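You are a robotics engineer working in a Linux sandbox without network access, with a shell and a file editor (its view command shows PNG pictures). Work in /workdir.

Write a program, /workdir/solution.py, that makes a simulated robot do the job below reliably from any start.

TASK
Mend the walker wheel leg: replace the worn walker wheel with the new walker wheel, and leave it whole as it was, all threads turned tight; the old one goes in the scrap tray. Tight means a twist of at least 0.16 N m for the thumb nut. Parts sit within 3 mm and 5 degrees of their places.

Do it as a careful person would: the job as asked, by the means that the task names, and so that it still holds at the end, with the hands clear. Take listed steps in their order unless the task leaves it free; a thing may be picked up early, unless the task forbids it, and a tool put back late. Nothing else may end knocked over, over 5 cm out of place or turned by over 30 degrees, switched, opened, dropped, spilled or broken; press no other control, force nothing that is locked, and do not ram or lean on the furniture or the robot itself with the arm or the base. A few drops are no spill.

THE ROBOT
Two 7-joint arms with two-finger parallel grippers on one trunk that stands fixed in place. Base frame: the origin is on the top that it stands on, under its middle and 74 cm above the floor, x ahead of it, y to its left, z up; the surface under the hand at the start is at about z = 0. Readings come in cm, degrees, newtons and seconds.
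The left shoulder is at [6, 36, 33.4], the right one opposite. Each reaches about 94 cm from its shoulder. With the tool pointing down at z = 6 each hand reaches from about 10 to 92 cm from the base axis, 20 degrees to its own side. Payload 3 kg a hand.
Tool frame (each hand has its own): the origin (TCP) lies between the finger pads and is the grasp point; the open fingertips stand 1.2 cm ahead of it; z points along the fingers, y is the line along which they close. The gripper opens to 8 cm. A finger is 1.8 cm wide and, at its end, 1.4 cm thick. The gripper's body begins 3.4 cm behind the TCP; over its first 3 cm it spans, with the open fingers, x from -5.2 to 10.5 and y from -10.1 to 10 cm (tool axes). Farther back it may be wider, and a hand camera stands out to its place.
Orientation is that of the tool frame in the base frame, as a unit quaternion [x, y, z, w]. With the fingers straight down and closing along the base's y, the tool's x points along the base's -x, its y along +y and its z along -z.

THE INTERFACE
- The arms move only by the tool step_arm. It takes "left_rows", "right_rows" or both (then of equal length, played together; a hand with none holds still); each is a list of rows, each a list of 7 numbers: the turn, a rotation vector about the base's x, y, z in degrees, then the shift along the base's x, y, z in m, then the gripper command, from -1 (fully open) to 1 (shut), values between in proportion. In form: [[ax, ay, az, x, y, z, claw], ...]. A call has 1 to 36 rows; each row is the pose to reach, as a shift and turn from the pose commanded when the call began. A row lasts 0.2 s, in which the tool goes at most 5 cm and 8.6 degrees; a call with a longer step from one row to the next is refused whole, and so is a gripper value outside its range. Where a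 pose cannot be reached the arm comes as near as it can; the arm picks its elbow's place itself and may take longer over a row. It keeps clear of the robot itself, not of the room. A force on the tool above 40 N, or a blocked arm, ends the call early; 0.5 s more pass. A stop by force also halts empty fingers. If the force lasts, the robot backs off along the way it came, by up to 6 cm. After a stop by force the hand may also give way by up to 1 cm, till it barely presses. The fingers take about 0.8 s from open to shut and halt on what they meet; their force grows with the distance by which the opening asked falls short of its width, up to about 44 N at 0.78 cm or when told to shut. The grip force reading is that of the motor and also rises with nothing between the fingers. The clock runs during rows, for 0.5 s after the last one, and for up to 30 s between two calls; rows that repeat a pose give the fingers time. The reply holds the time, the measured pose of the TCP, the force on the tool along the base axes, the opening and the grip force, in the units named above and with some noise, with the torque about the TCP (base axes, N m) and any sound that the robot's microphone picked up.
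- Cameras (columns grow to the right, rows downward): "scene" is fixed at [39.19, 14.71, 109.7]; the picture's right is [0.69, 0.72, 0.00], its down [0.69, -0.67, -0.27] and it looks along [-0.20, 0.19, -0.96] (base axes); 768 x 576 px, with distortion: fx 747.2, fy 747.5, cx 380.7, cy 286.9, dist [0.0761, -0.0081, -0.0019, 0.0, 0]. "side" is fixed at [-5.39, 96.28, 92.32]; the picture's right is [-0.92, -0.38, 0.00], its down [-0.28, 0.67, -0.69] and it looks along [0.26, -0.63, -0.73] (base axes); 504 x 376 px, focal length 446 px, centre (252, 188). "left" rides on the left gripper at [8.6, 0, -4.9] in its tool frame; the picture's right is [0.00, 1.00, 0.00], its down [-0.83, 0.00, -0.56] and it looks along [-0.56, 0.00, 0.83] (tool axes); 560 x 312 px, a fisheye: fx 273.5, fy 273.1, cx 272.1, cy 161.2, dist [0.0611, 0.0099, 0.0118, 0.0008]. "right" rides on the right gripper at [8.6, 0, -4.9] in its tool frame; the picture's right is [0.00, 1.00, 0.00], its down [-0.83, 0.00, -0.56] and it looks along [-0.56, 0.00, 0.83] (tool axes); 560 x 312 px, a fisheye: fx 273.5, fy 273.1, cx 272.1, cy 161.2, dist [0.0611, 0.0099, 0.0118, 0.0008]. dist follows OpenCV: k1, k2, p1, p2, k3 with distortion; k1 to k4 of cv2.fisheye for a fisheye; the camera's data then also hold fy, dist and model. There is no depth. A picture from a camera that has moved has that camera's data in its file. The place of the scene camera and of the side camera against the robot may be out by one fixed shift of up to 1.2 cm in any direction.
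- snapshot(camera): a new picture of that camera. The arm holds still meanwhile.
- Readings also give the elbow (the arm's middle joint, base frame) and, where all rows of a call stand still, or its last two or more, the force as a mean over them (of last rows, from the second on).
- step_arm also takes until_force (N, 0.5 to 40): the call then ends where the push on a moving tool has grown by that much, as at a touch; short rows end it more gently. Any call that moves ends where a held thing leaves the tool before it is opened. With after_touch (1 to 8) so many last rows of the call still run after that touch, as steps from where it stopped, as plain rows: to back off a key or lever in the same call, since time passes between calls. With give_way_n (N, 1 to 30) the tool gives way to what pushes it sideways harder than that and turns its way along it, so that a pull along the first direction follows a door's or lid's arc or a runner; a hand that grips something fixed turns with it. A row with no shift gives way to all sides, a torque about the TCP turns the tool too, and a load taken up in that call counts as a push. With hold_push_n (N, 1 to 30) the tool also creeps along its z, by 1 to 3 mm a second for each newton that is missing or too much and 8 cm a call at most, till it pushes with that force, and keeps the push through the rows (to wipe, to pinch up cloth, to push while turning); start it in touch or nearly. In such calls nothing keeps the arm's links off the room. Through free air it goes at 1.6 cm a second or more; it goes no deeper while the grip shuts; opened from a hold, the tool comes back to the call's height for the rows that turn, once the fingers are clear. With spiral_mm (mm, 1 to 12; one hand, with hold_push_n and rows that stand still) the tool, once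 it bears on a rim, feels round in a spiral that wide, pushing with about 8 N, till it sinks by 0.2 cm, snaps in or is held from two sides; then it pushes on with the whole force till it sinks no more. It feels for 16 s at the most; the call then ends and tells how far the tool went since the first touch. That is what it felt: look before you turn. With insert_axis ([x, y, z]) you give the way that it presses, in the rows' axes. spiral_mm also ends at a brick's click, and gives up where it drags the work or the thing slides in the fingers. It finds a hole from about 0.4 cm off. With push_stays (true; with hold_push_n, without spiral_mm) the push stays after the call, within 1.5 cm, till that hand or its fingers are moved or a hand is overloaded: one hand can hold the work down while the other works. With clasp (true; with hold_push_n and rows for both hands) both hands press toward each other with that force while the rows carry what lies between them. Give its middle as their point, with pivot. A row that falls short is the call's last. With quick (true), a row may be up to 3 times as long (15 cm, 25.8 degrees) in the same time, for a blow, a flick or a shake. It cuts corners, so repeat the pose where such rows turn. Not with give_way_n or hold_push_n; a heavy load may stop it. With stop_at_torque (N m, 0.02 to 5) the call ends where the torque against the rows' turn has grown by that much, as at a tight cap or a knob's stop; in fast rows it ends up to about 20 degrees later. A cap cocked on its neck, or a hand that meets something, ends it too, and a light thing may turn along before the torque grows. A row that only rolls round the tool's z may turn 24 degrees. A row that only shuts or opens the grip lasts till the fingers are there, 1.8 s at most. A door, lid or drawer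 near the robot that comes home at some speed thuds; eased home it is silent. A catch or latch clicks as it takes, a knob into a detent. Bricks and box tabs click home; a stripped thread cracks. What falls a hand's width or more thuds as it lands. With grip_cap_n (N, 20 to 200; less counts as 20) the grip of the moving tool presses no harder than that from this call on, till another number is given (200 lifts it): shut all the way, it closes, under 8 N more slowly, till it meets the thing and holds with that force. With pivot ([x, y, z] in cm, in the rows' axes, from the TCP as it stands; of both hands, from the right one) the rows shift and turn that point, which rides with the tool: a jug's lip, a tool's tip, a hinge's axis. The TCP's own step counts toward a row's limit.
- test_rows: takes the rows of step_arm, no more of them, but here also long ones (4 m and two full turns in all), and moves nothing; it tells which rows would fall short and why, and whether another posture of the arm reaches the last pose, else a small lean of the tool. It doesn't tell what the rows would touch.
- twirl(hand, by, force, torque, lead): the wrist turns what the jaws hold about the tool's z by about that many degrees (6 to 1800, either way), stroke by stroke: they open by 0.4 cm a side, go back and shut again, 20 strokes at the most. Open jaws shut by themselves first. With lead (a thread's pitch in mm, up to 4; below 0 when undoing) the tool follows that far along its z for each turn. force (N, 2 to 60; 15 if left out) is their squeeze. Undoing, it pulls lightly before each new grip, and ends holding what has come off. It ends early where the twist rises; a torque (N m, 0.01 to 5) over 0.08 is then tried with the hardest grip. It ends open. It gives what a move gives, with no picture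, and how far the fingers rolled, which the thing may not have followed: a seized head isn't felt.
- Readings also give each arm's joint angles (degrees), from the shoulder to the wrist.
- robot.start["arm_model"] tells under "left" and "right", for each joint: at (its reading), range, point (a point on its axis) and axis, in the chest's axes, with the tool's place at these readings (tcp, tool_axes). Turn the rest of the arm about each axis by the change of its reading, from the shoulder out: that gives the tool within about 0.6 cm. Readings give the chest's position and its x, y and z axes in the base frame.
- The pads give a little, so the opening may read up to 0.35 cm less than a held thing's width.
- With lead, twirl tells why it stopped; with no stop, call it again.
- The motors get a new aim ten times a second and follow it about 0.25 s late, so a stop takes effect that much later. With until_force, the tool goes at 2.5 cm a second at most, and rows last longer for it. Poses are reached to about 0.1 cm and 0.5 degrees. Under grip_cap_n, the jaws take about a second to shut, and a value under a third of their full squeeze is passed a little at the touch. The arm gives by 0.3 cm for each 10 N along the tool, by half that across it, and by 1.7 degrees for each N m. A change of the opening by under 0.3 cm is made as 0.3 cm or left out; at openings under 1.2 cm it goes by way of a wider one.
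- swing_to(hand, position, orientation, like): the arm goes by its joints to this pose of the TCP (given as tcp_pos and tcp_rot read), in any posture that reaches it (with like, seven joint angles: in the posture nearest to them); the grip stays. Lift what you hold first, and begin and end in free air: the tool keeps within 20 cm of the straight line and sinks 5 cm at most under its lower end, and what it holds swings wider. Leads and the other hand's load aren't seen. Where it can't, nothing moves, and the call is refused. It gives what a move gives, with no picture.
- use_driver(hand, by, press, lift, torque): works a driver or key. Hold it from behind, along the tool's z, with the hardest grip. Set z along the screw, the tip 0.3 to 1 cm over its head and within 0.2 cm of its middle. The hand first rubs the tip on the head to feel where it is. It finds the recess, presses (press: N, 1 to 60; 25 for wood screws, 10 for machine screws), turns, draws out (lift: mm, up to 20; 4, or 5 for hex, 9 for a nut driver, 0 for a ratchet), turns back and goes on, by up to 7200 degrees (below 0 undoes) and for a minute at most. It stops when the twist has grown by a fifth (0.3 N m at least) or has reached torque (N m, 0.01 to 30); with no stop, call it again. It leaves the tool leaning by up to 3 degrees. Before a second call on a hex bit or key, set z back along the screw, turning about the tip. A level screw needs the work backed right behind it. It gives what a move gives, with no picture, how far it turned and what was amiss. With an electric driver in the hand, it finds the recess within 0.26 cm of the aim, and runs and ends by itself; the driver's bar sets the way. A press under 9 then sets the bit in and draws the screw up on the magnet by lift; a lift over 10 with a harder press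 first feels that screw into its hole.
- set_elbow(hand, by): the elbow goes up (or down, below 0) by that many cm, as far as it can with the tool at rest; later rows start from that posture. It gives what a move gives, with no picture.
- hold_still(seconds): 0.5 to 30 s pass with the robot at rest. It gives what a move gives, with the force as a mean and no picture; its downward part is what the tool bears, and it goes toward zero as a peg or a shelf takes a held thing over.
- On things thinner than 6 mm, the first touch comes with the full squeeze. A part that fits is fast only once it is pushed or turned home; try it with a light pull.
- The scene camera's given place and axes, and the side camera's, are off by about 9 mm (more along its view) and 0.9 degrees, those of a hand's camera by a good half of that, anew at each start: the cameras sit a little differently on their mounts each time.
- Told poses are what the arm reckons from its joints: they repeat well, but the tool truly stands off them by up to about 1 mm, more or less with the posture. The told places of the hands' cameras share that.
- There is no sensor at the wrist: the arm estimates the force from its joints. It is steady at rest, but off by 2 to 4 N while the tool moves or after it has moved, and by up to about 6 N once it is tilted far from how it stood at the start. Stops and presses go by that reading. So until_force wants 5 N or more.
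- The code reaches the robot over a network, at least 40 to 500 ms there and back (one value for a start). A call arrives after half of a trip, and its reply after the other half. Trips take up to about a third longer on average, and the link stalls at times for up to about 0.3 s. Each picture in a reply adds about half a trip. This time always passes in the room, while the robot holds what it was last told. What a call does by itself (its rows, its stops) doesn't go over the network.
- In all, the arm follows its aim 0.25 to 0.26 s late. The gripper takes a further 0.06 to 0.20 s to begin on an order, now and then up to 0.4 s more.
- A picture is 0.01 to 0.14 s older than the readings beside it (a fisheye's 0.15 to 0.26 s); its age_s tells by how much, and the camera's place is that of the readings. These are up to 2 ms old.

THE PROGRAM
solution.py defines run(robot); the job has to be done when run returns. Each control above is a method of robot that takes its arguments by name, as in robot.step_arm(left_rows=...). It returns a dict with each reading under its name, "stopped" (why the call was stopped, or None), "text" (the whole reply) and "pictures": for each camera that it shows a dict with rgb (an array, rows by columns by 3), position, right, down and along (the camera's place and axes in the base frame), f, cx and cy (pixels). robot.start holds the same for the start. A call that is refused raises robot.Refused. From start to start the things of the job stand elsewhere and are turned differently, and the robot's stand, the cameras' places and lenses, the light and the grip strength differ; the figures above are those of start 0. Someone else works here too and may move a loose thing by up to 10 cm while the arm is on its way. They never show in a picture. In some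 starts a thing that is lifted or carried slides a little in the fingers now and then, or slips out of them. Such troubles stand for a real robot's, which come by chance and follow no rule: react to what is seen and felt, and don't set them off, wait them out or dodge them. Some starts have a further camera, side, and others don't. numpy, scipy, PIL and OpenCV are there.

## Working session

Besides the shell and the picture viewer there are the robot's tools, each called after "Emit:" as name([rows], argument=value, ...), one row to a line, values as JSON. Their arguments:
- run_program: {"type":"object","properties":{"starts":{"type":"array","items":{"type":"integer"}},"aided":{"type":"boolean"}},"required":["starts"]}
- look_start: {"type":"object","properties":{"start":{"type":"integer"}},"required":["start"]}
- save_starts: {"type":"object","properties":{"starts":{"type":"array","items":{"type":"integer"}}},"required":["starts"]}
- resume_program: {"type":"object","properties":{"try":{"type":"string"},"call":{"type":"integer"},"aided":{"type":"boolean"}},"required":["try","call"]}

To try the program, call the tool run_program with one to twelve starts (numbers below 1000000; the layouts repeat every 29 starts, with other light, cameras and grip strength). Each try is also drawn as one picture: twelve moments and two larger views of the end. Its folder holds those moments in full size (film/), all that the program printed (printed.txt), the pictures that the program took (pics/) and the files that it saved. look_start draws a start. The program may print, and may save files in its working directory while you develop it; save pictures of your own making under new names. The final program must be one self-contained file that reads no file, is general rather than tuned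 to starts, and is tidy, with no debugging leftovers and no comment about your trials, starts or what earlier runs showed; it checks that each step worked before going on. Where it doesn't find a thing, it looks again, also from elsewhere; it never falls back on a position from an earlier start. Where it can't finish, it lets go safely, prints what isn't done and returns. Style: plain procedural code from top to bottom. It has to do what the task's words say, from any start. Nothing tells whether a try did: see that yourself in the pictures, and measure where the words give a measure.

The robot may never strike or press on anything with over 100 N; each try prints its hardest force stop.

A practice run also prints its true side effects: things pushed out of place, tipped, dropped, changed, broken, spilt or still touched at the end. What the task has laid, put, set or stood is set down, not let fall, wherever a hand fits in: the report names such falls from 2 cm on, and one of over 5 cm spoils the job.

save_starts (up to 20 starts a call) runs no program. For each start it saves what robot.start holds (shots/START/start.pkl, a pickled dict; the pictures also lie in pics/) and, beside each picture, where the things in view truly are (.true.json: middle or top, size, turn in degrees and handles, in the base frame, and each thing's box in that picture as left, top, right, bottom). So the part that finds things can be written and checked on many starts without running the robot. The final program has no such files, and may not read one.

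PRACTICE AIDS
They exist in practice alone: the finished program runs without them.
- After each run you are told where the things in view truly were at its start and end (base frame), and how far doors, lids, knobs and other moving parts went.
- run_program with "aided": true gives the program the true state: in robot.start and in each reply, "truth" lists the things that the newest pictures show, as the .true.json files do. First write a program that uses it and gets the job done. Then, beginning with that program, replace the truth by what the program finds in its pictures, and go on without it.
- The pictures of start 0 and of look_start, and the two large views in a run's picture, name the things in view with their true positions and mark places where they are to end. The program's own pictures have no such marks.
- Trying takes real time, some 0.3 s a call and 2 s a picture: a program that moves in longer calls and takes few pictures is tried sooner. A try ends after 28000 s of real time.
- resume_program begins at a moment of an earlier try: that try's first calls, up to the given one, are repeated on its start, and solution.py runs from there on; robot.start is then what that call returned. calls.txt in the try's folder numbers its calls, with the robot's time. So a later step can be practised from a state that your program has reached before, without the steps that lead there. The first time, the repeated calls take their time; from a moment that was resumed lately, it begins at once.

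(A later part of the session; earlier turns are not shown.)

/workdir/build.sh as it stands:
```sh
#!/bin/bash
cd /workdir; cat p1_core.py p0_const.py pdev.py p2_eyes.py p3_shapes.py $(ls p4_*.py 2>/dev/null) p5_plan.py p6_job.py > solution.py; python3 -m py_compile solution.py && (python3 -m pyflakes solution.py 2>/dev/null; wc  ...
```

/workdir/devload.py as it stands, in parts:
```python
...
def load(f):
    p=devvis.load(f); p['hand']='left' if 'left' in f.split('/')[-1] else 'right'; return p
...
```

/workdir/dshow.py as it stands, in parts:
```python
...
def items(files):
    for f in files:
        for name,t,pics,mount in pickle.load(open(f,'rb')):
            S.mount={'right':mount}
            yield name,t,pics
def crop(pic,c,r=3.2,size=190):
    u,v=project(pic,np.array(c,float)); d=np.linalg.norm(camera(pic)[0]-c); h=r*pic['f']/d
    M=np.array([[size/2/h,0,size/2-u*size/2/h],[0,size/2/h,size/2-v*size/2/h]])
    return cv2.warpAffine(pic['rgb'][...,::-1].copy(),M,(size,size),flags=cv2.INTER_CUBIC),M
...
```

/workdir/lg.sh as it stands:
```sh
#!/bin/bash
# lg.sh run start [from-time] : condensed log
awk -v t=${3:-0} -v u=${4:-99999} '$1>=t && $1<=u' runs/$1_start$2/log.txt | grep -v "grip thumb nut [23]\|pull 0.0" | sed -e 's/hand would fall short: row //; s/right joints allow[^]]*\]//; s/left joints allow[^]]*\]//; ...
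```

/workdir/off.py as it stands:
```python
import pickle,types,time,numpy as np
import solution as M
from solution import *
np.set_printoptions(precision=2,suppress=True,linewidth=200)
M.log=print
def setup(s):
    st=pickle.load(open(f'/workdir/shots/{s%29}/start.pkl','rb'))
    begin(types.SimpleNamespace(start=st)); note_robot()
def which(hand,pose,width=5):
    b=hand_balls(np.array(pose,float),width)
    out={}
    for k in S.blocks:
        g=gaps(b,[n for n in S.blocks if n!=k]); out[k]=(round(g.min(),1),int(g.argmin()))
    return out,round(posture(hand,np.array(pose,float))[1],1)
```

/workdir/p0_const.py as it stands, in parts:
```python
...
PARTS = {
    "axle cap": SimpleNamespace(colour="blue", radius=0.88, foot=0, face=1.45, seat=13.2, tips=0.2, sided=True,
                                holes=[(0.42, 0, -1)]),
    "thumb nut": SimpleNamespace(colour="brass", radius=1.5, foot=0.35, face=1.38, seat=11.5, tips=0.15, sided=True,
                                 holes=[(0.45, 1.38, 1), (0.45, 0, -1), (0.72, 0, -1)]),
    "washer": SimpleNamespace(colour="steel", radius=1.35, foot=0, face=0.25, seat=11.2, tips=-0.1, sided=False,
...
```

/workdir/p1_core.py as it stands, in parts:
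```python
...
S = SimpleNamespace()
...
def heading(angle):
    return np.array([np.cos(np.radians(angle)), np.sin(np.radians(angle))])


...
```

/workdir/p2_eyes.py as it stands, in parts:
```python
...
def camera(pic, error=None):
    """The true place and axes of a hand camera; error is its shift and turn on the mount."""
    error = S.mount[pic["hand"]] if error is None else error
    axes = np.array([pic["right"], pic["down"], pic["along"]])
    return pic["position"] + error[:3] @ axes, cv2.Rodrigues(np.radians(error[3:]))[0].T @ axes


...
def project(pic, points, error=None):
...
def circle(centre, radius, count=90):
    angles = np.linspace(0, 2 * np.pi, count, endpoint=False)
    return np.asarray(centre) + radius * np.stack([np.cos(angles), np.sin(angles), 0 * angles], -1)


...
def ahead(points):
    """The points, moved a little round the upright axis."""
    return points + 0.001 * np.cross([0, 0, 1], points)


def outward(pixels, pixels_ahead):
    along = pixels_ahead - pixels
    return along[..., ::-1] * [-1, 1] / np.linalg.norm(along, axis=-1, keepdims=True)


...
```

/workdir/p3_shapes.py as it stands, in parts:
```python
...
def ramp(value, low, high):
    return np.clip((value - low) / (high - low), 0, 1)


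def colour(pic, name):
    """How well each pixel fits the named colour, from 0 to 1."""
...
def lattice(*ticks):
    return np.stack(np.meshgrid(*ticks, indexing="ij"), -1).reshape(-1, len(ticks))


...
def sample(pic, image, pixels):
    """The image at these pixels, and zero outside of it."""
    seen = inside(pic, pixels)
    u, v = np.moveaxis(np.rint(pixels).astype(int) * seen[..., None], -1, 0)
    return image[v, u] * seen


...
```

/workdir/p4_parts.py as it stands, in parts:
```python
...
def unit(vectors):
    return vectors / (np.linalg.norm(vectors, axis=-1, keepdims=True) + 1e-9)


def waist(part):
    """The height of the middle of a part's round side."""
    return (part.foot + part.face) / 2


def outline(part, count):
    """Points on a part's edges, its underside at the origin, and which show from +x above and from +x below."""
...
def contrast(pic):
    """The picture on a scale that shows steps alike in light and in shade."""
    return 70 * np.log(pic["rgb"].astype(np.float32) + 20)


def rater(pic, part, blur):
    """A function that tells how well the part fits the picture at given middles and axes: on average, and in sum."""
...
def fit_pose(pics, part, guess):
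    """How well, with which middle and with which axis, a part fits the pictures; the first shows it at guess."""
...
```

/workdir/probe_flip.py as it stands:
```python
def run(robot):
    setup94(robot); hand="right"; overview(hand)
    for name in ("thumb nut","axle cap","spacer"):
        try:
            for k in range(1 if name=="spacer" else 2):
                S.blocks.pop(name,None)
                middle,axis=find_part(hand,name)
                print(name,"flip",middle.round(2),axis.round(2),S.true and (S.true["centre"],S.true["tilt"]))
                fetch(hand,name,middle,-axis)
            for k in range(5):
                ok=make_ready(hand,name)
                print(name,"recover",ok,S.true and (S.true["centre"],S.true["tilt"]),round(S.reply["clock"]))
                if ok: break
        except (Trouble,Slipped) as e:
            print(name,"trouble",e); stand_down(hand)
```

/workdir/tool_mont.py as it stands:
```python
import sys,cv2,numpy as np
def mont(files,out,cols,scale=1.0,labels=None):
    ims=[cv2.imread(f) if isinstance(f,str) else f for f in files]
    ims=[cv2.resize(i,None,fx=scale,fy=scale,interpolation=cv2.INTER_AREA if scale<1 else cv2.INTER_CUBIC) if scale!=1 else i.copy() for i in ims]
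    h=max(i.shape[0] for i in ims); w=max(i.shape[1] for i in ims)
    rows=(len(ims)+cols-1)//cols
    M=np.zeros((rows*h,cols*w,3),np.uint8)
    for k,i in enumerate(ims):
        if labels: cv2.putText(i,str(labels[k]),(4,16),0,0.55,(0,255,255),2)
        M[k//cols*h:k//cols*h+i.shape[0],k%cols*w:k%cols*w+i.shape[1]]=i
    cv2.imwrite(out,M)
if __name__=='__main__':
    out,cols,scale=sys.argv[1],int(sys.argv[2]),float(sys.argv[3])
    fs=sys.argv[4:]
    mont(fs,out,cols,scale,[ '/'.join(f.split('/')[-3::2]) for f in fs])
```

```bash
cd /workdir; ./build.sh && cat probe_base.py probe_flip.py >> solution.py; cat p2_eyes.py p3_shapes.py
```

```text
1592 solution.py

# ---------------------------------------------------------------- cameras

def look(hand):
    pic = S.robot.snapshot(camera=hand)["pictures"][hand]
    return dict(pic, hand=hand, position=np.array(pic["position"], float))


def camera(pic, error=None):
    """The true place and axes of a hand camera; error is its shift and turn on the mount."""
    error = S.mount[pic["hand"]] if error is None else error
    axes = np.array([pic["right"], pic["down"], pic["along"]])
    return pic["position"] + error[:3] @ axes, cv2.Rodrigues(np.radians(error[3:]))[0].T @ axes


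def fisheye(pic, angle):
    return angle * np.polyval([*pic["dist"][::-1], 1], angle ** 2)


def project(pic, points, error=None):
    eye, axes = camera(pic, error)
    p = (np.asarray(points) - eye) @ axes.T
    off = np.hypot(p[..., 0], p[..., 1]) + 1e-9
    scale = fisheye(pic, np.arctan2(off, p[..., 2])) / off
    return np.stack([pic["cx"] + pic["f"] * scale * p[..., 0],
                     pic["cy"] + pic["fy"] * scale * p[..., 1]], -1)


def inside(pic, pixels, border=2):
    height, width = pic["rgb"].shape[:2]
    return ((pixels > border) & (pixels < [width - 1 - border, height - 1 - border])).all(-1)


def plan_view(pic, middle, half, z, step, image=None):
    """The picture as a map of the level z: its colours, what is in view, and each cell's place."""
    ticks = np.arange(-round(half / step), round(half / step) + 1) * step
    grid = np.stack(np.meshgrid(middle[0] + ticks, middle[1] + ticks), -1)
    pixels = project(pic, np.dstack([grid, np.full(grid.shape[:2], z)])).astype(np.float32)
    image = pic["rgb"].astype(np.float32) if image is None else image.astype(np.float32)
    view = cv2.remap(image, pixels, None, cv2.INTER_LINEAR, borderMode=cv2.BORDER_REPLICATE)
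    return view, inside(pic, pixels), grid


def circle(centre, radius, count=90):
    angles = np.linspace(0, 2 * np.pi, count, endpoint=False)
    return np.asarray(centre) + radius * np.stack([np.cos(angles), np.sin(angles), 0 * angles], -1)


def posed(points, v):
    """The points of a round thing whose axis goes through v[:3] and leans by v[3:5]."""
    return v[:3] + points @ cv2.Rodrigues(np.radians([*v[3:5], 0]))[0].T


def ahead(points):
    """The points, moved a little round the upright axis."""
    return points + 0.001 * np.cross([0, 0, 1], points)


def outward(pixels, pixels_ahead):
    along = pixels_ahead - pixels
    return along[..., ::-1] * [-1, 1] / np.linalg.norm(along, axis=-1, keepdims=True)


def brightness(rgb):
    return rgb @ np.array([0.3, 0.55, 0.15], np.float32)


def find_edges(pic, image, points, v, reach, sign=0):
    """The strongest step in image near each point of a round thing posed by v, as (points, pixels, normals)."""
    pixels = project(pic, posed(points, v))
    normals = outward(pixels, project(pic, posed(ahead(points), v)))
    ticks = np.arange(-reach - 2, reach + 2.01, 0.25)
    at = pixels[:, None] + normals[:, None] * ticks[:, None]
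    layers = np.atleast_3d(image).transpose(2, 0, 1)
    slopes = np.array([4 * gaussian_filter1d(map_coordinates(layer, [at[..., 1], at[..., 0]], order=1,
                                                             mode="nearest"), 3, order=1) for layer in layers])
    slope = sign * slopes[0] if sign else np.linalg.norm(slopes, axis=0)
    peak = 8 + slope[:, 8:-8].argmax(1)
    a, b, c = (slope[np.arange(len(peak)), peak + k] for k in (-1, 0, 1))
    offset = ticks[peak] + 0.125 * np.clip((a - c) / (a - 2 * b + c - 1e-9), -1, 1)
    good = (b > 2.5) & (b >= a) & (b >= c) & inside(pic, pixels)
    return points[good], (pixels + normals * offset[:, None])[good], normals[good]


def misses(pic, edges, v, error=None):
    points, pixels, normals = edges
    return ((project(pic, posed(points, v), error) - pixels) * normals).sum(1)


def fit_round(pic, edges_of, guess, slack, reaches):
    """Fit place and lean of a round thing, each within about its slack; also gives how many edge points agree."""
    start = v = np.r_[guess, 0, 0][:5]
    for reach in reaches:
        edges = edges_of(v, reach)
        if len(edges[0]) < 10:
            return v, 0
        fit = least_squares(lambda d: np.r_[misses(pic, edges, start + slack * d), 0.3 * d],
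                            (v - start) / np.maximum(slack, 1e-9), loss="cauchy", f_scale=reach / 3)
        v = start + slack * fit.x
    return v, np.sum(abs(misses(pic, edges, v)) < 0.8)


# ---------------------------------------------------------------- seeing the wheels

def ring_kernels(rings, step):
    """Kernels that sum the outward slope round each (radius, weight)."""
    size = int(max(r for r, _ in rings) / step) + 3
    x, y = np.meshgrid(*[np.arange(-size, size + 1) * step] * 2)
    off = np.hypot(x, y) + 1e-9
    bands = [np.exp(-0.5 * ((off - r) / (0.6 * step)) ** 2) for r, _ in rings]
    total = sum(band * weight / band.sum() for band, (_, weight) in zip(bands, rings))
    return (total * x / off).astype(np.float32), (total * y / off).astype(np.float32)


def spot_rim(pic, middle, half, levels, step, avoid=None):
    """The best match for a wheel's light rim round middle: its score and its centre."""
    kx, ky = ring_kernels([(RIM_OUT, -0.55), (RIM_IN, 0.45)], step)
    best = (0.0, None)
    for z in levels:
        view, seen, grid = plan_view(pic, middle, half + RIM_OUT, z, step)
        light = cv2.GaussianBlur(np.log(brightness(view) + 15), (0, 0), 0.6)
        gy, gx = np.gradient(light)
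        weight = seen / np.sqrt(gx ** 2 + gy ** 2 + 0.03 ** 2)
        score = cv2.filter2D(gx * weight, -1, kx) + cv2.filter2D(gy * weight, -1, ky)
        score[np.abs(grid - middle[:2]).max(-1) > half] = 0
        if avoid is not None:
            score[np.linalg.norm(grid - avoid[:2], axis=-1) < TYRE] = 0
        at = np.unravel_index(score.argmax(), score.shape)
        if score[at] > best[0]:
            best = (float(score[at]), np.r_[grid[at], z])
    return best


def rim_edges(pic, v, reach):
    light = brightness(pic["rgb"].astype(np.float32))
    found = [find_edges(pic, light, circle([0, 0, 0], radius, 120), v, reach, sign)
             for radius, sign in ((RIM_OUT, -1), (RIM_IN, 1))]
    return [np.concatenate(column) for column in zip(*found)]


def fit_wheel(pic, guess, slack):
    """The centre and lean of a wheel's rim, or None."""
    v, agree = fit_round(pic, lambda v, reach: rim_edges(pic, v, reach), guess, np.array(slack), (6, 4, 3, 2))
    return v if agree > 70 else None


def fit_mount(hand, pics, guess):
    """Fit the camera's error on its mount and the wheel's centre to several views of one wheel."""
    S.mount[hand] = np.zeros(6)
    sightings = [spot_rim(pic, guess, 4, guess[2] + np.arange(-2.4, 2.5, 0.4), 0.15) for pic in pics]
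    usable = [(pic, at) for pic, (score, at) in zip(pics, sightings) if score > 0.4]
    if len(usable) < 3:
        return None

    def rough(v):
        misses = [at + camera(pic, np.r_[v[:3], 0, 0, 0])[0] - pic["position"] - [*v[3:], guess[2]]
                  for pic, at in usable]
        return np.r_[np.ravel(misses), 0.05 * v[:3]]

    v = least_squares(rough, np.r_[0, 0, 0, guess[:2]], loss="soft_l1", f_scale=0.3).x
    v = np.r_[v[:3], 0, 0, 0, v[3:]]
    for reach in (5, 4, 3, 2):
        S.mount[hand] = v[:6]
        found = [(pic, rim_edges(pic, np.r_[v[6:], guess[2], 0, 0], reach)) for pic, _ in usable]

        def fine(v):
            return np.concatenate([misses(pic, edges, np.r_[v[6:], guess[2], 0, 0], v[:6]) for pic, edges in found])

        v = least_squares(lambda v: np.r_[fine(v), np.repeat(v[3:6] * 0.6, 9)], v, loss="cauchy", f_scale=reach / 3).x
    S.mount[hand] = v[:6]
    log('mount', hand, v, np.median(abs(fine(v))), np.array([s for s, _ in sightings]))
    return np.r_[v[6:], guess[2]] if np.median(abs(fine(v))) < 0.6 else None

# ---------------------------------------------------------------- seeing by colour

def tints(pic):
    """How much more red, blue and light each pixel has than the wood of the table."""
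    red, green, blue = np.log(pic["rgb"].astype(np.float32) + 8).transpose(2, 0, 1)
    red, blue = red - green, blue - green
    wood = (red > 0.08) & (blue < -0.15) & (red + blue < 0.1)
    return [layer - np.median(layer[wood] if wood.any() else layer) for layer in (red, blue, green)]


def ramp(value, low, high):
    return np.clip((value - low) / (high - low), 0, 1)


def colour(pic, name):
    """How well each pixel fits the named colour, from 0 to 1."""
    red, blue, light = tints(pic)
    if name == "red":
        return ramp(red + blue, 0.1, 0.3) * ramp(red, -0.12, -0.02)
    if name == "blue":
        return ramp(blue - red, 0.7, 0.95)
    if name == "white":
        return ramp(blue - red, 0.3, 0.5) * ramp(light, -0.3, 0)
    if name == "black":
        return ramp(light, -0.3, -0.8) * ramp(blue - red, 0.95, 0.7) * ramp(blue - red, -0.1, 0.15)
    if name == "steel":
        return ramp(blue - red, 0, 0.3)
    if name == "brass":
        return np.maximum(ramp(blue, 0, -0.25), ramp(light, 0.3, 0.5))
    return ramp(np.hypot(red, blue), 0.3, 0.18) * ramp(light, -1.3, -0.9)


def lattice(*ticks):
    return np.stack(np.meshgrid(*ticks, indexing="ij"), -1).reshape(-1, len(ticks))


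def placed(points, places):
    """The points of a thing that stands at each of the places (x, y, yaw)."""
    x, y, yaw = np.moveaxis(np.asarray(places, float), -1, 0)[..., None]
    cos, sin = heading(yaw)
    px, py, pz = np.asarray(points, float).T
    return np.stack([x + cos * px - sin * py, y + sin * px + cos * py, pz + 0 * x], -1)


def sample(pic, image, pixels):
    """The image at these pixels, and zero outside of it."""
    seen = inside(pic, pixels)
    u, v = np.moveaxis(np.rint(pixels).astype(int) * seen[..., None], -1, 0)
    return image[v, u] * seen


def match(pics, name, solids, places, steps):
    """How well, and at which place, convex solids best cover the named colour."""
    images = [((colour(pic, name) - 0.4) * pic.get("open", 1))[::2, ::2].astype(np.float32) for pic in pics]
    solids = [np.unique((solid[:, None] + solid).reshape(-1, 3) / 2, axis=0) for solid in solids]

    def cover(place):
        gain = area = 0
        for pic, image in zip(pics, images):
            mask = np.zeros(image.shape, np.uint8)
            for solid in solids:
                outline = cv2.convexHull(np.int32(project(pic, placed(solid, place)) * 8))
                cv2.fillConvexPoly(mask, outline, 1, shift=4)
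            count = cv2.countNonZero(mask)
            gain, area = gain + cv2.mean(image, mask)[0] * count, area + count
        return gain, gain / (0.6 * area + 20)

    for shrink in (0.6, 0.6, 0.3, 0.3, 0.15, 0.08, 0.04, 0):
        gains, fits = np.array([cover(place) for place in places]).T
        best = places[gains.argmax()]
        places = np.unique(best + lattice(*[[-1, 0, 1]] * 3) * steps * shrink, axis=0)
    return fits[gains.argmax()], best


def spot_tray(pics, middle, half):
    box = lattice([-TRAY_HALF, TRAY_HALF], [-TRAY_HALF, TRAY_HALF], [0, TRAY_TOP])
    ticks = np.arange(-half, half + 1, 4)
    return match(pics, "red", [box], lattice(middle[0] + ticks, middle[1] + ticks, [0, 30, 60]), [4, 4, 25])


def spot_jig(pics, axle):
    """The axle's place and the way that the leg points from it, by the two blue clamps."""
    clamps = [lattice([x - 1.2, x + 1.2], [-3, 3], [2, CLAMP_TOP]) for x in CLAMPS]
    return match(pics, "blue", clamps, lattice([axle[0]], [axle[1]], np.arange(0, 360, 4)), [0, 0, 4])


def spot_leaflet(pics, jig):
    """The leaflet that stands beside the jig."""
    half_length, half_depth, ridge, top = LEAFLET
    ends = [-half_length, half_length]
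    tent = np.vstack([lattice(ends, [-half_depth, half_depth], [0]), lattice(ends, [ridge], [top])])
    near = lattice(np.arange(0, 33, 3), np.arange(-32, -14, 2), np.arange(-15, 16, 5))
    return match(pics, "white", [tent], np.c_[placed(near, jig)[:, :2], jig[2] + near[:, 2]], [3, 3, 5])
```

Emit:
resume_program(try="025_start94", call=142, aided=true)

```text
start 94: the program ran to its end; ended at 1036 s after 487 calls; force stops 0; side effects: none; picture: runs/031_start94/film.png
truly, at the start (base frame, cm): new walker wheel middle [15.7, -10.7, 1.7], turned -174.0 degrees; spacer bush middle [36.0, 4.0, 10.5], turned -90.0 degrees; axle washer middle [36.0, 4.0, 11.3], turned -90.0 degrees; thumb nut middle [36.0, 4.0, 12.2], turned -90.0 degrees; axle cap middle [36.0, 4.0, 14.1], turned -90.0 degrees; worn walker wheel middle [36.0, 4.0, 8.1], turned -90.0 degrees; scrap top [40.8, -18.0, 0.4], turned -75.0 degrees; wheel leaflet middle [61.3, 26.5, 13.3], turned -91.0 degrees; scrap tray middle [40.8, -18.0, 1.8], turned -75.0 degrees; knurled knob middle [41.0, -41.0, 1.0], turned -90.0 degrees; window lid middle [33.0, -42.5, 1.2], turned -90.0 degrees; alarm lens middle [25.0, -44.5, 1.2], turned -90.0 degrees; cup wheel middle [41.5, -55.5, 1.5], turned -50.0 degrees
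truly, at the end (base frame, cm): new walker wheel middle [15.7, -10.7, 1.7], turned -174.0 degrees; spacer bush middle [20.0, 1.9, 0.7], turned -7.0 degrees; axle washer middle [12.1, 9.9, 0.1], turned 164.0 degrees; thumb nut middle [59.9, -4.2, 0.7], turned -31.0 degrees; axle cap middle [13.8, 15.4, 0.9], turned 106.0 degrees; worn walker wheel middle [36.0, 4.0, 8.1], turned -90.0 degrees; scrap top [40.8, -18.0, 0.4], turned -75.0 degrees; peg board middle [23.5, 20.0, 0.9], turned -90.0 degrees; scrap tray middle [40.8, -18.0, 1.8], turned -75.0 degrees
thumb nut flip [53.96 -6.15  0.79] [-0.08  0.06  0.99] ([54.0, -6.1, 0.7], 0)
thumb nut flip [ 57.54 -20.55   1.48] [ 0.16  0.99 -0.  ] ([57.6, -20.7, 1.5], 90)
thumb nut recover False ([16.1, 13.9, 0.7], 180) 455
thumb nut recover False ([9.9, 16.0, 0.7], 180) 526
thumb nut recover False ([58.5, -19.7, 1.5], 90) 686
thumb nut recover True ([59.9, -4.2, 0.7], 0) 715
axle cap flip [47.85 -0.13  0.74] [-0.02  0.02  1.  ] ([47.9, 0.0, 0.9], 0)
axle cap flip [ 57.67 -20.76   0.64] [ 0.97 -0.19  0.14] ([57.7, -20.6, 0.9], 88)
axle cap recover False ([59.8, -25.9, 0.9], 88) 928
axle cap recover True ([13.8, 15.4, 0.9], 88) 952
spacer flip [24.03 -0.19  0.74] [-0.07  0.03  1.  ] ([24.0, -0.1, 0.7], 0)
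spacer recover True ([20.0, 1.9, 0.7], 0) 1036
```

```bash
cd /workdir; ./build.sh; ./lg.sh 031 94 | grep -v TEST; cat dshow.py; ls runs/031_start94
```

```text
1592 solution.py
 271 part thumb nut 0.82 [53.99 -6.03 0.86]
 286 pose thumb nut 0.87 [53.96 -6.15 0.79] [-0.08 0.06 0.99] 4
 286 TRUE ([54.0, -6.1, 0.7], 0)
 286 search thumb nut [53.97 -6.05 0. ] [53.96 -6.15 -0.07]
 302 fetch thumb nut [ 53.96 -6.15 1.72 136.9 -32. ] 0.0 [54. -6.16 1.74]
 326 parked thumb nut [ 57.96 -20.05 1.8 ] [77.1 46.39] 0 -32
 330 part thumb nut 0.46 [ 57.81 -20.49 0.86]
 345 pose thumb nut 0.66 [ 57.54 -20.55 1.48] [ 0.16 0.99 -0. ] 4
 345 TRUE ([57.6, -20.7, 1.5], 90)
 345 search thumb nut [ 57.96 -20.02 0. ] [ 57.54 -20.55 0.62]
 360 fetch thumb nut [ 57.54 -20.55 1.88 80.96 -16. ] 0.0 [ 57.55 -20.58 1.9 ]
 384 parked thumb nut [15.97 13.9 1.47] [169.05 45.51] 5.5 0
 390 part thumb nut 0.89 [16.09 13.86 0.86]
 406 pose thumb nut 0.84 [16.1 13.83 0.49] [ 0.09 0.03 -1. ] 4
 406 TRUE ([16.1, 13.9, 0.7], 180)
 406 search thumb nut [15.97 13.9 0. ] [16.1 13.83 -0.38]
 426 fetch thumb nut [16.1 13.83 1.35 18.91 0. ] 0.0 [16.12 13.88 1.37]
 453 parked thumb nut [ 9.92 15.96 1.35] [-19.24 5.93] 5.5 47
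 458 part thumb nut 0.84 [ 9.88 15.92 0.86]
 474 pose thumb nut 0.79 [ 9.78 15.9 0.41] [ 0.04 -0.01 -1. ] 4
 474 TRUE ([9.9, 16.0, 0.7], 180)
 474 search thumb nut [ 9.92 15.96 0. ] [ 9.78 15.9 -0.46]
 499 fetch thumb nut [ 9.78 15.9 1.55 10.86 47. ] 0.0 [ 9.83 15.84 1.53]
 525 parked thumb nut [ 57.97 -20.1 1.8 ] [ 77. -29.28] 0 47
 530 part thumb nut 0.39 [ 58.47 -19.44 0.86]
 530 search thumb nut [ 57.97 -20.1 0. ] None
 534 part thumb nut 0.41 [ 58.56 -19.83 0.86]
 534 search thumb nut [ 57.97 -20.1 0. ] None
 540 part thumb nut 0.5 [34.66 6.66 9.52]
 556 pose thumb nut 0.41 [34.39 7. 8.03] [-0.99 0.16 0.04] 4
 556 TRUE ([58.5, -19.7, 1.5], 90)
 556 part thumb nut 0.46 [38.49 5.22 9.52]
 574 pose thumb nut 0.33 [38.33 5.97 8.39] [-0.41 0.78 -0.48] 4
 574 TRUE ([58.5, -19.7, 1.5], 90)
 574 search thumb nut [35.92 3.93 8.65] None
 583 part thumb nut 0.6 [47.61 7.39 0.86]
 603 pose thumb nut 0.18 [48.54 4.51 2.67] [ 0.84 -0.06 0.55] 4
 603 TRUE ([58.5, -19.7, 1.5], 90)
 603 part thumb nut 0.57 [47.76 7.23 0.86]
 627 pose thumb nut 0.21 [50.4 5.83 4.12] [0.86 0. 0.5 ] 4
 627 TRUE ([58.5, -19.7, 1.5], 90)
 627 search thumb nut [62.61 -5.83 0. ] None
 634 part thumb nut 0.5 [ 58.86 -19.75 0.86]
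 650 pose thumb nut 0.55 [ 58.47 -19.69 1.51] [ 0.3 0.95 -0.02] 4
 650 TRUE ([58.5, -19.7, 1.5], 90)
 650 search thumb nut [ 45.83 -11.28 0. ] [ 58.47 -19.69 0.65]
 666 fetch thumb nut [ 58.47 -19.69 1.91 77.26 32. ] 0.0 [ 58.43 -19.64 1.88]
 685 parked thumb nut [59.93 -4.06 1.51] [ 60.54 -30.71] 5.5 0
 692 part thumb nut 0.97 [59.77 -4.37 0.86]
 715 pose thumb nut 0.93 [59.85 -4.27 0.88] [-0.03 0. 1. ] 4
 715 TRUE ([59.9, -4.2, 0.7], 0)
 715 search thumb nut [59.93 -4.05 0. ] [59.85 -4.27 0.01]
 722 part axle cap 0.93 [47.9 -0.21 0.72]
 736 pose axle cap 0.96 [47.85 -0.13 0.74] [-0.02 0.02 1. ] 4
 736 TRUE ([47.9, 0.0, 0.9], 0)
 736 search axle cap [47.92 -0.03 0. ] [47.85 -0.13 0.02]
 750 fetch axle cap [ 47.85 -0.13 1.59 115.61 -32. ] 0.0 [47.87 -0.11 1.64]
 752 grip axle cap 1.7 [47.87 -0.11 1.67]
 771 parked axle cap [ 57.92 -20.04 1.53] [76.93 44.28] 0 -32
 775 part axle cap 0.73 [ 57.56 -20.66 0.72]
 788 pose axle cap 0.59 [ 57.67 -20.76 0.64] [ 0.97 -0.19 0.14] 4
 788 TRUE ([57.7, -20.6, 0.9], 88)
 788 search axle cap [ 57.88 -20.02 0. ] [ 57.67 -20.76 -0.09]
 801 fetch axle cap [ 57.67 -20.76 1.35 166.43 0. ] 0.0 [ 57.72 -20.76 1.36]
 802 grip axle cap 1.74 [ 57.71 -20.76 1.36]
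 854 parked axle cap [ 59.94 -26.08 1.34] [130.58 -8. ] 5.5 47
 858 part axle cap 0.69 [ 59.48 -26.05 0.72]
 873 pose axle cap 0.7 [ 59.5 -26.06 0.88] [ 0.75 0.66 -0.03] 4
 873 TRUE ([59.8, -25.9, 0.9], 88)
 873 search axle cap [ 59.94 -26.07 0. ] [ 59.5 -26.06 0.16]
 887 fetch axle cap [ 59.5 -26.06 1.35 41.03 0. ] 0.0 [ 59.48 -26.02 1.34]
 889 grip axle cap 1.66 [ 59.48 -26.02 1.33]
 926 parked axle cap [13.89 16. 1.27] [201.2 -1.89] 5.5 47
 932 part axle cap 0.79 [13.81 15.45 0.72]
 952 pose axle cap 0.7 [13.86 15.28 0.88] [-0.03 0.21 0.98] 4
 952 TRUE ([13.8, 15.4, 0.9], 88)
 952 search axle cap [13.89 16. 0. ] [13.86 15.28 0.15]
 959 part spacer 0.86 [23.92 -0.14 0.7 ]
 972 pose spacer 0.94 [24.03 -0.19 0.74] [ 0.07 -0.03 -1. ] 4
 972 TRUE ([24.0, -0.1, 0.7], 0)
 972 search spacer [23.96 -0.1 0. ] [24.03 -0.19 0.04]
 991 fetch spacer [ 24.03 -0.19 1.35 -21.69 0. ] 0.0 [24.09 -0.17 1.42]
 992 grip spacer 1.82 [24.08 -0.15 1.37]
1019 parked spacer [19.91 1.92 1.33] [144.69 3.95] 0 47
1023 part spacer 0.9 [19.9 1.75 0.7 ]
1036 pose spacer 0.95 [19.97 1.72 0.69] [-0.03 0.09 1. ] 4
1036 TRUE ([20.0, 1.9, 0.7], 0)
1036 search spacer [19.91 1.92 0. ] [19.97 1.72 -0.01]
import pickle,sys,glob,numpy as np,cv2
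from off import *
from tool_mont import mont
def items(files):
    for f in files:
        for name,t,pics,mount in pickle.load(open(f,'rb')):
            S.mount={'right':mount}
            yield name,t,pics
def crop(pic,c,r=3.2,size=190):
    u,v=project(pic,np.array(c,float)); d=np.linalg.norm(camera(pic)[0]-c); h=r*pic['f']/d
    M=np.array([[size/2/h,0,size/2-u*size/2/h],[0,size/2/h,size/2-v*size/2/h]])
    return cv2.warpAffine(pic['rgb'][...,::-1].copy(),M,(size,size),flags=cv2.INTER_CUBIC),M
if __name__=='__main__':
    ims=[];lab=[]
    for name,t,pics in items(sys.argv[1:]):
        row=[crop(p,t['centre'])[0] for p in pics[:6]]
        lab+=[f"{t['tilt']}"]+['']*5
        ims+=row+[row[0]*0]*(6-len(row))
    mont(ims,'m.png',6,1.0,lab)
calls.txt
drops.pkl
film
film.png
log.txt
pics
printed.txt
solution.py
```

```bash
cd /workdir; cp runs/031_start94/drops.pkl drops/031.pkl; ls drops; cat off.py; sed -i 's/for name,t,pics,mount in pickle/for name,t,pics,mount,*_ in pickle/' dshow.py; python3 - <<'E'
from dshow import *
ims=[];lab=[]
for name,t,pics in items(['drops/031.pkl']):
    if name=='axle cap' or t['tilt']==90:
        row=[crop(p,t['centre'],2.2)[0] for p in pics[:4]]
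        lab+=[f"{t['tilt']}"]+['']*3
        ims+=row+[row[0]*0]*(4-len(row))
mont(ims,'m.png',8,1.0,lab)
E
```

```text
026.pkl
030.pkl
031.pkl
import pickle,types,time,numpy as np
import solution as M
from solution import *
np.set_printoptions(precision=2,suppress=True,linewidth=200)
M.log=print
def setup(s):
    st=pickle.load(open(f'/workdir/shots/{s%29}/start.pkl','rb'))
    begin(types.SimpleNamespace(start=st)); note_robot()
def which(hand,pose,width=5):
    b=hand_balls(np.array(pose,float),width)
    out={}
    for k in S.blocks:
        g=gaps(b,[n for n in S.blocks if n!=k]); out[k]=(round(g.min(),1),int(g.argmin()))
    return out,round(posture(hand,np.array(pose,float))[1],1)
```

View /workdir/m.png

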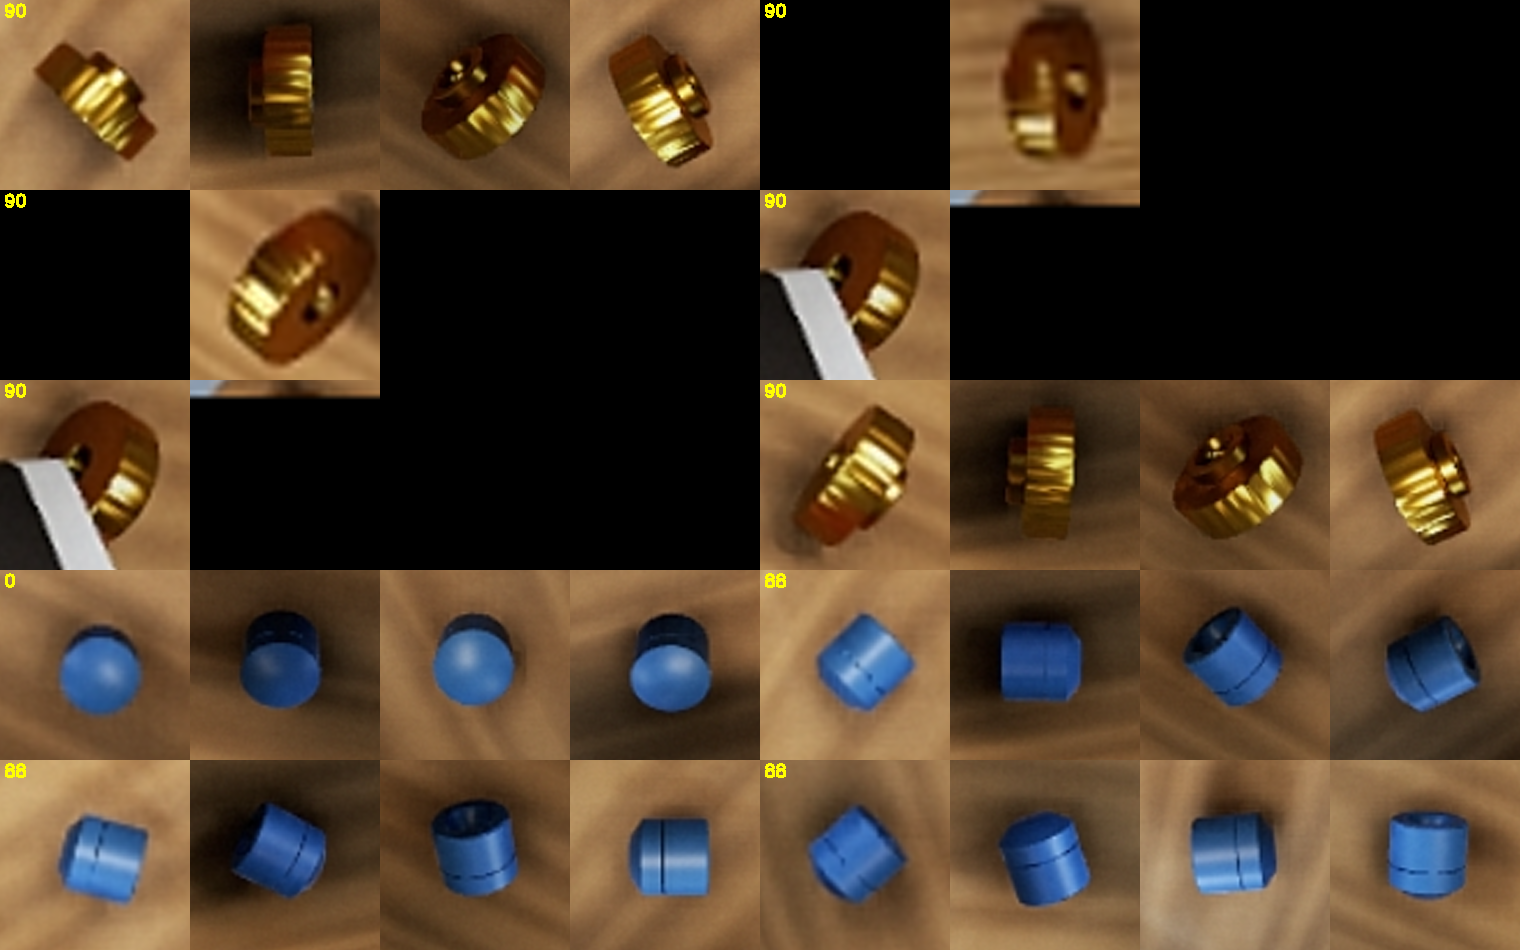

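```bash
cd /workdir; cat > t24.py <<'E'
from dshow import *
import sys
data=[]
for f in ['drops/026.pkl','drops/030.pkl','drops/031.pkl']:
    for rec in pickle.load(open(f,'rb')):
        print(f,rec[0],rec[1] and (rec[1]['centre'],rec[1]['tilt']),len(rec[2]),len(rec))
        if rec[0]=='axle cap': data.append(rec)
print(data[-1][1])
for rec in data:
    name,t,pics,mount=rec[:4]; S.mount={'right':mount}
    if t['tilt']<45: continue
    part=PARTS[name]
    c=np.array(t['centre'])
    raters=[rater(p,part,1)[0] for p in pics]
    out=[]
    for a in range(0,360,15):
        ax=np.r_[heading(a),0]
        mids=c-0.17*ax+lattice(*[np.arange(-.3,.31,.06)]*3)
        s,g=np.mean([r(mids,np.tile(ax,(len(mids),1))) for r in raters],0)
        out.append((a,round(s[g.argmax()],2),round(g.max(),1)))
    print(sorted(out,key=lambda o:-o[2])[:5])
    s,m,ax=fit_pose(pics,part,rec[4] if len(rec)>4 else c)
    print(s,m,ax,np.mean([r(m[None],ax[None]) for r in raters],0).ravel())
E
python3 t24.py
```

```text
drops/026.pkl thumb nut ([19.7, 7.9, 1.2], 158) 6 4
drops/026.pkl spacer ([11.5, -4.7, 0.7], 180) 5 4
drops/030.pkl thumb nut ([54.0, -6.1, 0.7], 0) 4 5
drops/030.pkl axle cap ([47.9, 0.0, 0.9], 0) 4 5
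drops/030.pkl spacer ([24.0, -0.1, 0.7], 0) 4 5
drops/030.pkl spacer ([15.8, 1.9, 0.7], 0) 4 5
drops/031.pkl thumb nut ([54.0, -6.1, 0.7], 0) 4 5
drops/031.pkl thumb nut ([57.6, -20.7, 1.5], 90) 4 5
drops/031.pkl thumb nut ([16.1, 13.9, 0.7], 180) 4 5
drops/031.pkl thumb nut ([9.9, 16.0, 0.7], 180) 4 5
drops/031.pkl thumb nut ([58.5, -19.7, 1.5], 90) 4 5
drops/031.pkl thumb nut ([58.5, -19.7, 1.5], 90) 4 5
drops/031.pkl thumb nut ([58.5, -19.7, 1.5], 90) 4 5
drops/031.pkl thumb nut ([58.5, -19.7, 1.5], 90) 4 5
drops/031.pkl thumb nut ([58.5, -19.7, 1.5], 90) 4 5
drops/031.pkl thumb nut ([59.9, -4.2, 0.7], 0) 4 5
drops/031.pkl axle cap ([47.9, 0.0, 0.9], 0) 4 5
drops/031.pkl axle cap ([57.7, -20.6, 0.9], 88) 4 5
drops/031.pkl axle cap ([59.8, -25.9, 0.9], 88) 4 5
drops/031.pkl axle cap ([13.8, 15.4, 0.9], 88) 4 5
drops/031.pkl spacer ([24.0, -0.1, 0.7], 0) 4 5
drops/031.pkl spacer ([20.0, 1.9, 0.7], 0) 4 5
{'name': 'axle cap', 'centre': [13.8, 15.4, 0.9], 'size': [1.8, 1.8, 1.8], 'yaw': 106.0, 'tilt': 88, 'foot_top_z': [-0.4, 2.1]}
[(75, np.float64(0.52), np.float64(10.9)), (255, np.float64(0.55), np.float64(10.6)), (345, np.float64(0.52), np.float64(10.6)), (165, np.float64(0.48), np.float64(7.6)), (0, np.float64(0.42), np.float64(5.9))]
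0.590228729913132 [ 57.67 -20.76   0.64] [ 0.97 -0.19  0.14] [ 0.59 13.16]
[(45, np.float64(0.62), np.float64(16.9)), (225, np.float64(0.63), np.float64(13.1)), (315, np.float64(0.48), np.float64(8.5)), (135, np.float64(0.48), np.float64(7.8)), (30, np.float64(0.45), np.float64(7.7))]
0.701419110989492 [ 59.5  -26.06   0.88] [ 0.75  0.66 -0.03] [ 0.7  20.96]
[(15, np.float64(0.67), np.float64(16.9)), (195, np.float64(0.63), np.float64(15.8)), (285, np.float64(0.53), np.float64(11.9)), (210, np.float64(0.49), np.float64(9.1)), (30, np.float64(0.5), np.float64(8.7))]
0.6957081596615863 [13.86 15.28  0.88] [-0.03  0.21  0.98] [ 0.7  13.56]
```

```bash
cd /workdir; cat > t25.py <<'E'
from dshow import *
import sys,time
def rater2(pic, part, blur, groove, front_pts, cham):
    gy, gx = np.gradient(cv2.GaussianBlur(contrast(pic), (0, 0), blur), axis=(0, 1))
    slope = gx + 1j * gy
    grain = (slope ** 2).sum(2) / ((abs(slope) ** 2).sum(2) + 9 / blur)
    tone = cv2.blur(colour(pic, part.colour), (3, 3)) * pic.get("open", 1)
    rings, above, below = outline(part, 24)
    zs=np.linspace(part.foot, part.face, 6)[1:-1]
    sides = lattice([0], [-part.radius, part.radius], zs)
    onw = sides+[0,0,.001]
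    if front_pts:
        f=np.vstack([np.c_[part.radius*heading(np.array([-50,-17,17,50])).T,np.full(4,z)] for z in zs[[0,2]]]); sides=np.vstack([sides,f]); onw=np.vstack([onw,f+[0,0,.001]])
    if part.colour=='blue':
        if groove:
            g=circle([0,0,1.1],.88,24); g=g[g[:,0]>.35]; sides=np.vstack([sides,g]); onw=np.vstack([onw,ahead(g)])
        if cham:
            g=np.array([[0,s*r,z] for s in (-1,1) for r,z in ((.78,1.56),(.66,1.69))]); sides=np.vstack([sides,g]); onw=np.vstack([onw,g+np.c_[0*g[:,0],-np.sign(g[:,1]),1+0*g[:,0]]*.001])
            g=circle([0,0,1.8],.55,12); g=g[g[:,0]<0.1]; sides=np.vstack([sides,g]); onw=np.vstack([onw,ahead(g)])
    models = [np.vstack([rings, sides]), np.vstack([ahead(rings), onw]),
              circle([0, 0, waist(part)], 0.72 * part.radius, 8)]
    def rate(middles, axes):
        sight = unit(camera(pic)[0] - middles)
        end_on = (sight * axes).sum(1, keepdims=True)
        front = unit(sight - end_on * axes)
        frames = np.stack([front, np.cross(axes, front), axes], 1)
        pixels, onward, body = (project(pic, middles[:, None] + (model - [0, 0, waist(part)]) @ frames) for model in models)
        weights = np.c_[np.where(end_on > 0, above, below), np.repeat(1 - end_on ** 2, len(sides), 1)]
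        agree = (sample(pic, grain, pixels) * (outward(pixels, onward) @ [1, -1j]) ** 2).real
        agree *= ramp(sample(pic, tone, body).mean(1, keepdims=True), -0.2, 0.5)
        return np.array([np.average(agree, 1, weights), ((agree - 0.3) * weights).sum(1)])
    return rate
def fit2(pics, part, guess, *o):
    chance = np.random.default_rng(0)
    ray = camera(pics[0])[0] - guess
    starts = unit(np.array([a for a in lattice(*[[-1, 0, 1]] * 3) if a.any()]))
    n=len(starts)
    middles = guess + chance.uniform(-0.8, 2.5, (n,500,1))* ray / ray[2] + chance.normal(0, 0.2, (n,500, 3))
    axes = unit(starts[:,None]+chance.normal(0, .2, (n,500, 3)))
    for blur, spread in ((3, 0.15), (2, 0.1), (1.5, 0.08), (1.2, 0.06), (1, 0.04), (1, 0.03), (1, 0.02), (1, 0.01)):
        scores, gains = np.mean([rater2(pic, part, blur,*o)(middles.reshape(-1,3), axes.reshape(-1,3)) for pic in pics], 0).reshape(2,n,-1)
        order = np.argsort(-gains,1)
        k=np.arange(n)
        res=[(gains[i,j],scores[i,j],middles[i,j],axes[i,j]) for i,j in zip(k,order[:,0])]
        kept = k[:,None], np.repeat(order[:,:6], 20,1)
        middles = middles[kept] + chance.normal(0, spread, (n,120, 3))
        axes = unit(axes[kept] + chance.normal(0, 1.2 * spread, (n,120, 3)))
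    res.sort(key=lambda r:-r[0])
    b=res[0]; sec=next(r for r in res if r[3]@b[3]<.8); sec2=next(r for r in res if abs(r[3]@b[3])<.8)
    return b,sec[0],sec2[0]
if __name__=='__main__':
  for f in ['drops/026.pkl','drops/030.pkl','drops/031.pkl']:
    for rec in pickle.load(open(f,'rb')):
        name,t,pics,mount=rec[:4]; S.mount={'right':mount}
        g=rec[4] if len(rec)>4 else np.array(t['centre'])
        print(name,t['centre'],t['tilt'])
        for o in ([(0,0,0),(0,1,0),(1,0,0),(1,1,0),(1,1,1)] if name=='axle cap' else [(0,0,0),(0,1,0)]):
            t0=time.time(); b,s1,s2=fit2(pics[:4],PARTS[name],g,*o)
            print('   ',o,'gain %.1f flip %.1f other %.1f score %.2f'%(b[0],s1,s2,b[1]),b[2],b[3],'%.1fs'%(time.time()-t0))
E
python3 t25.py
```

```text
thumb nut [19.7, 7.9, 1.2] 158Traceback (most recent call last):
  File "/workdir/t25.py", line 58, in <module>
    t0=time.time(); b,s1,s2=fit2(pics[:4],PARTS[name],g,*o)
                            ~~~~^^^^^^^^^^^^^^^^^^^^^^^^^^^
  File "/workdir/t25.py", line 49, in fit2
    b=res[0]; sec=next(r for r in res if r[3]@b[3]<.8); sec2=next(r for r in res if abs(r[3]@b[3])<.8)
                                                             ~~~~^^^^^^^^^^^^^^^^^^^^^^^^^^^^^^^^^^^^^
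StopIteration
```

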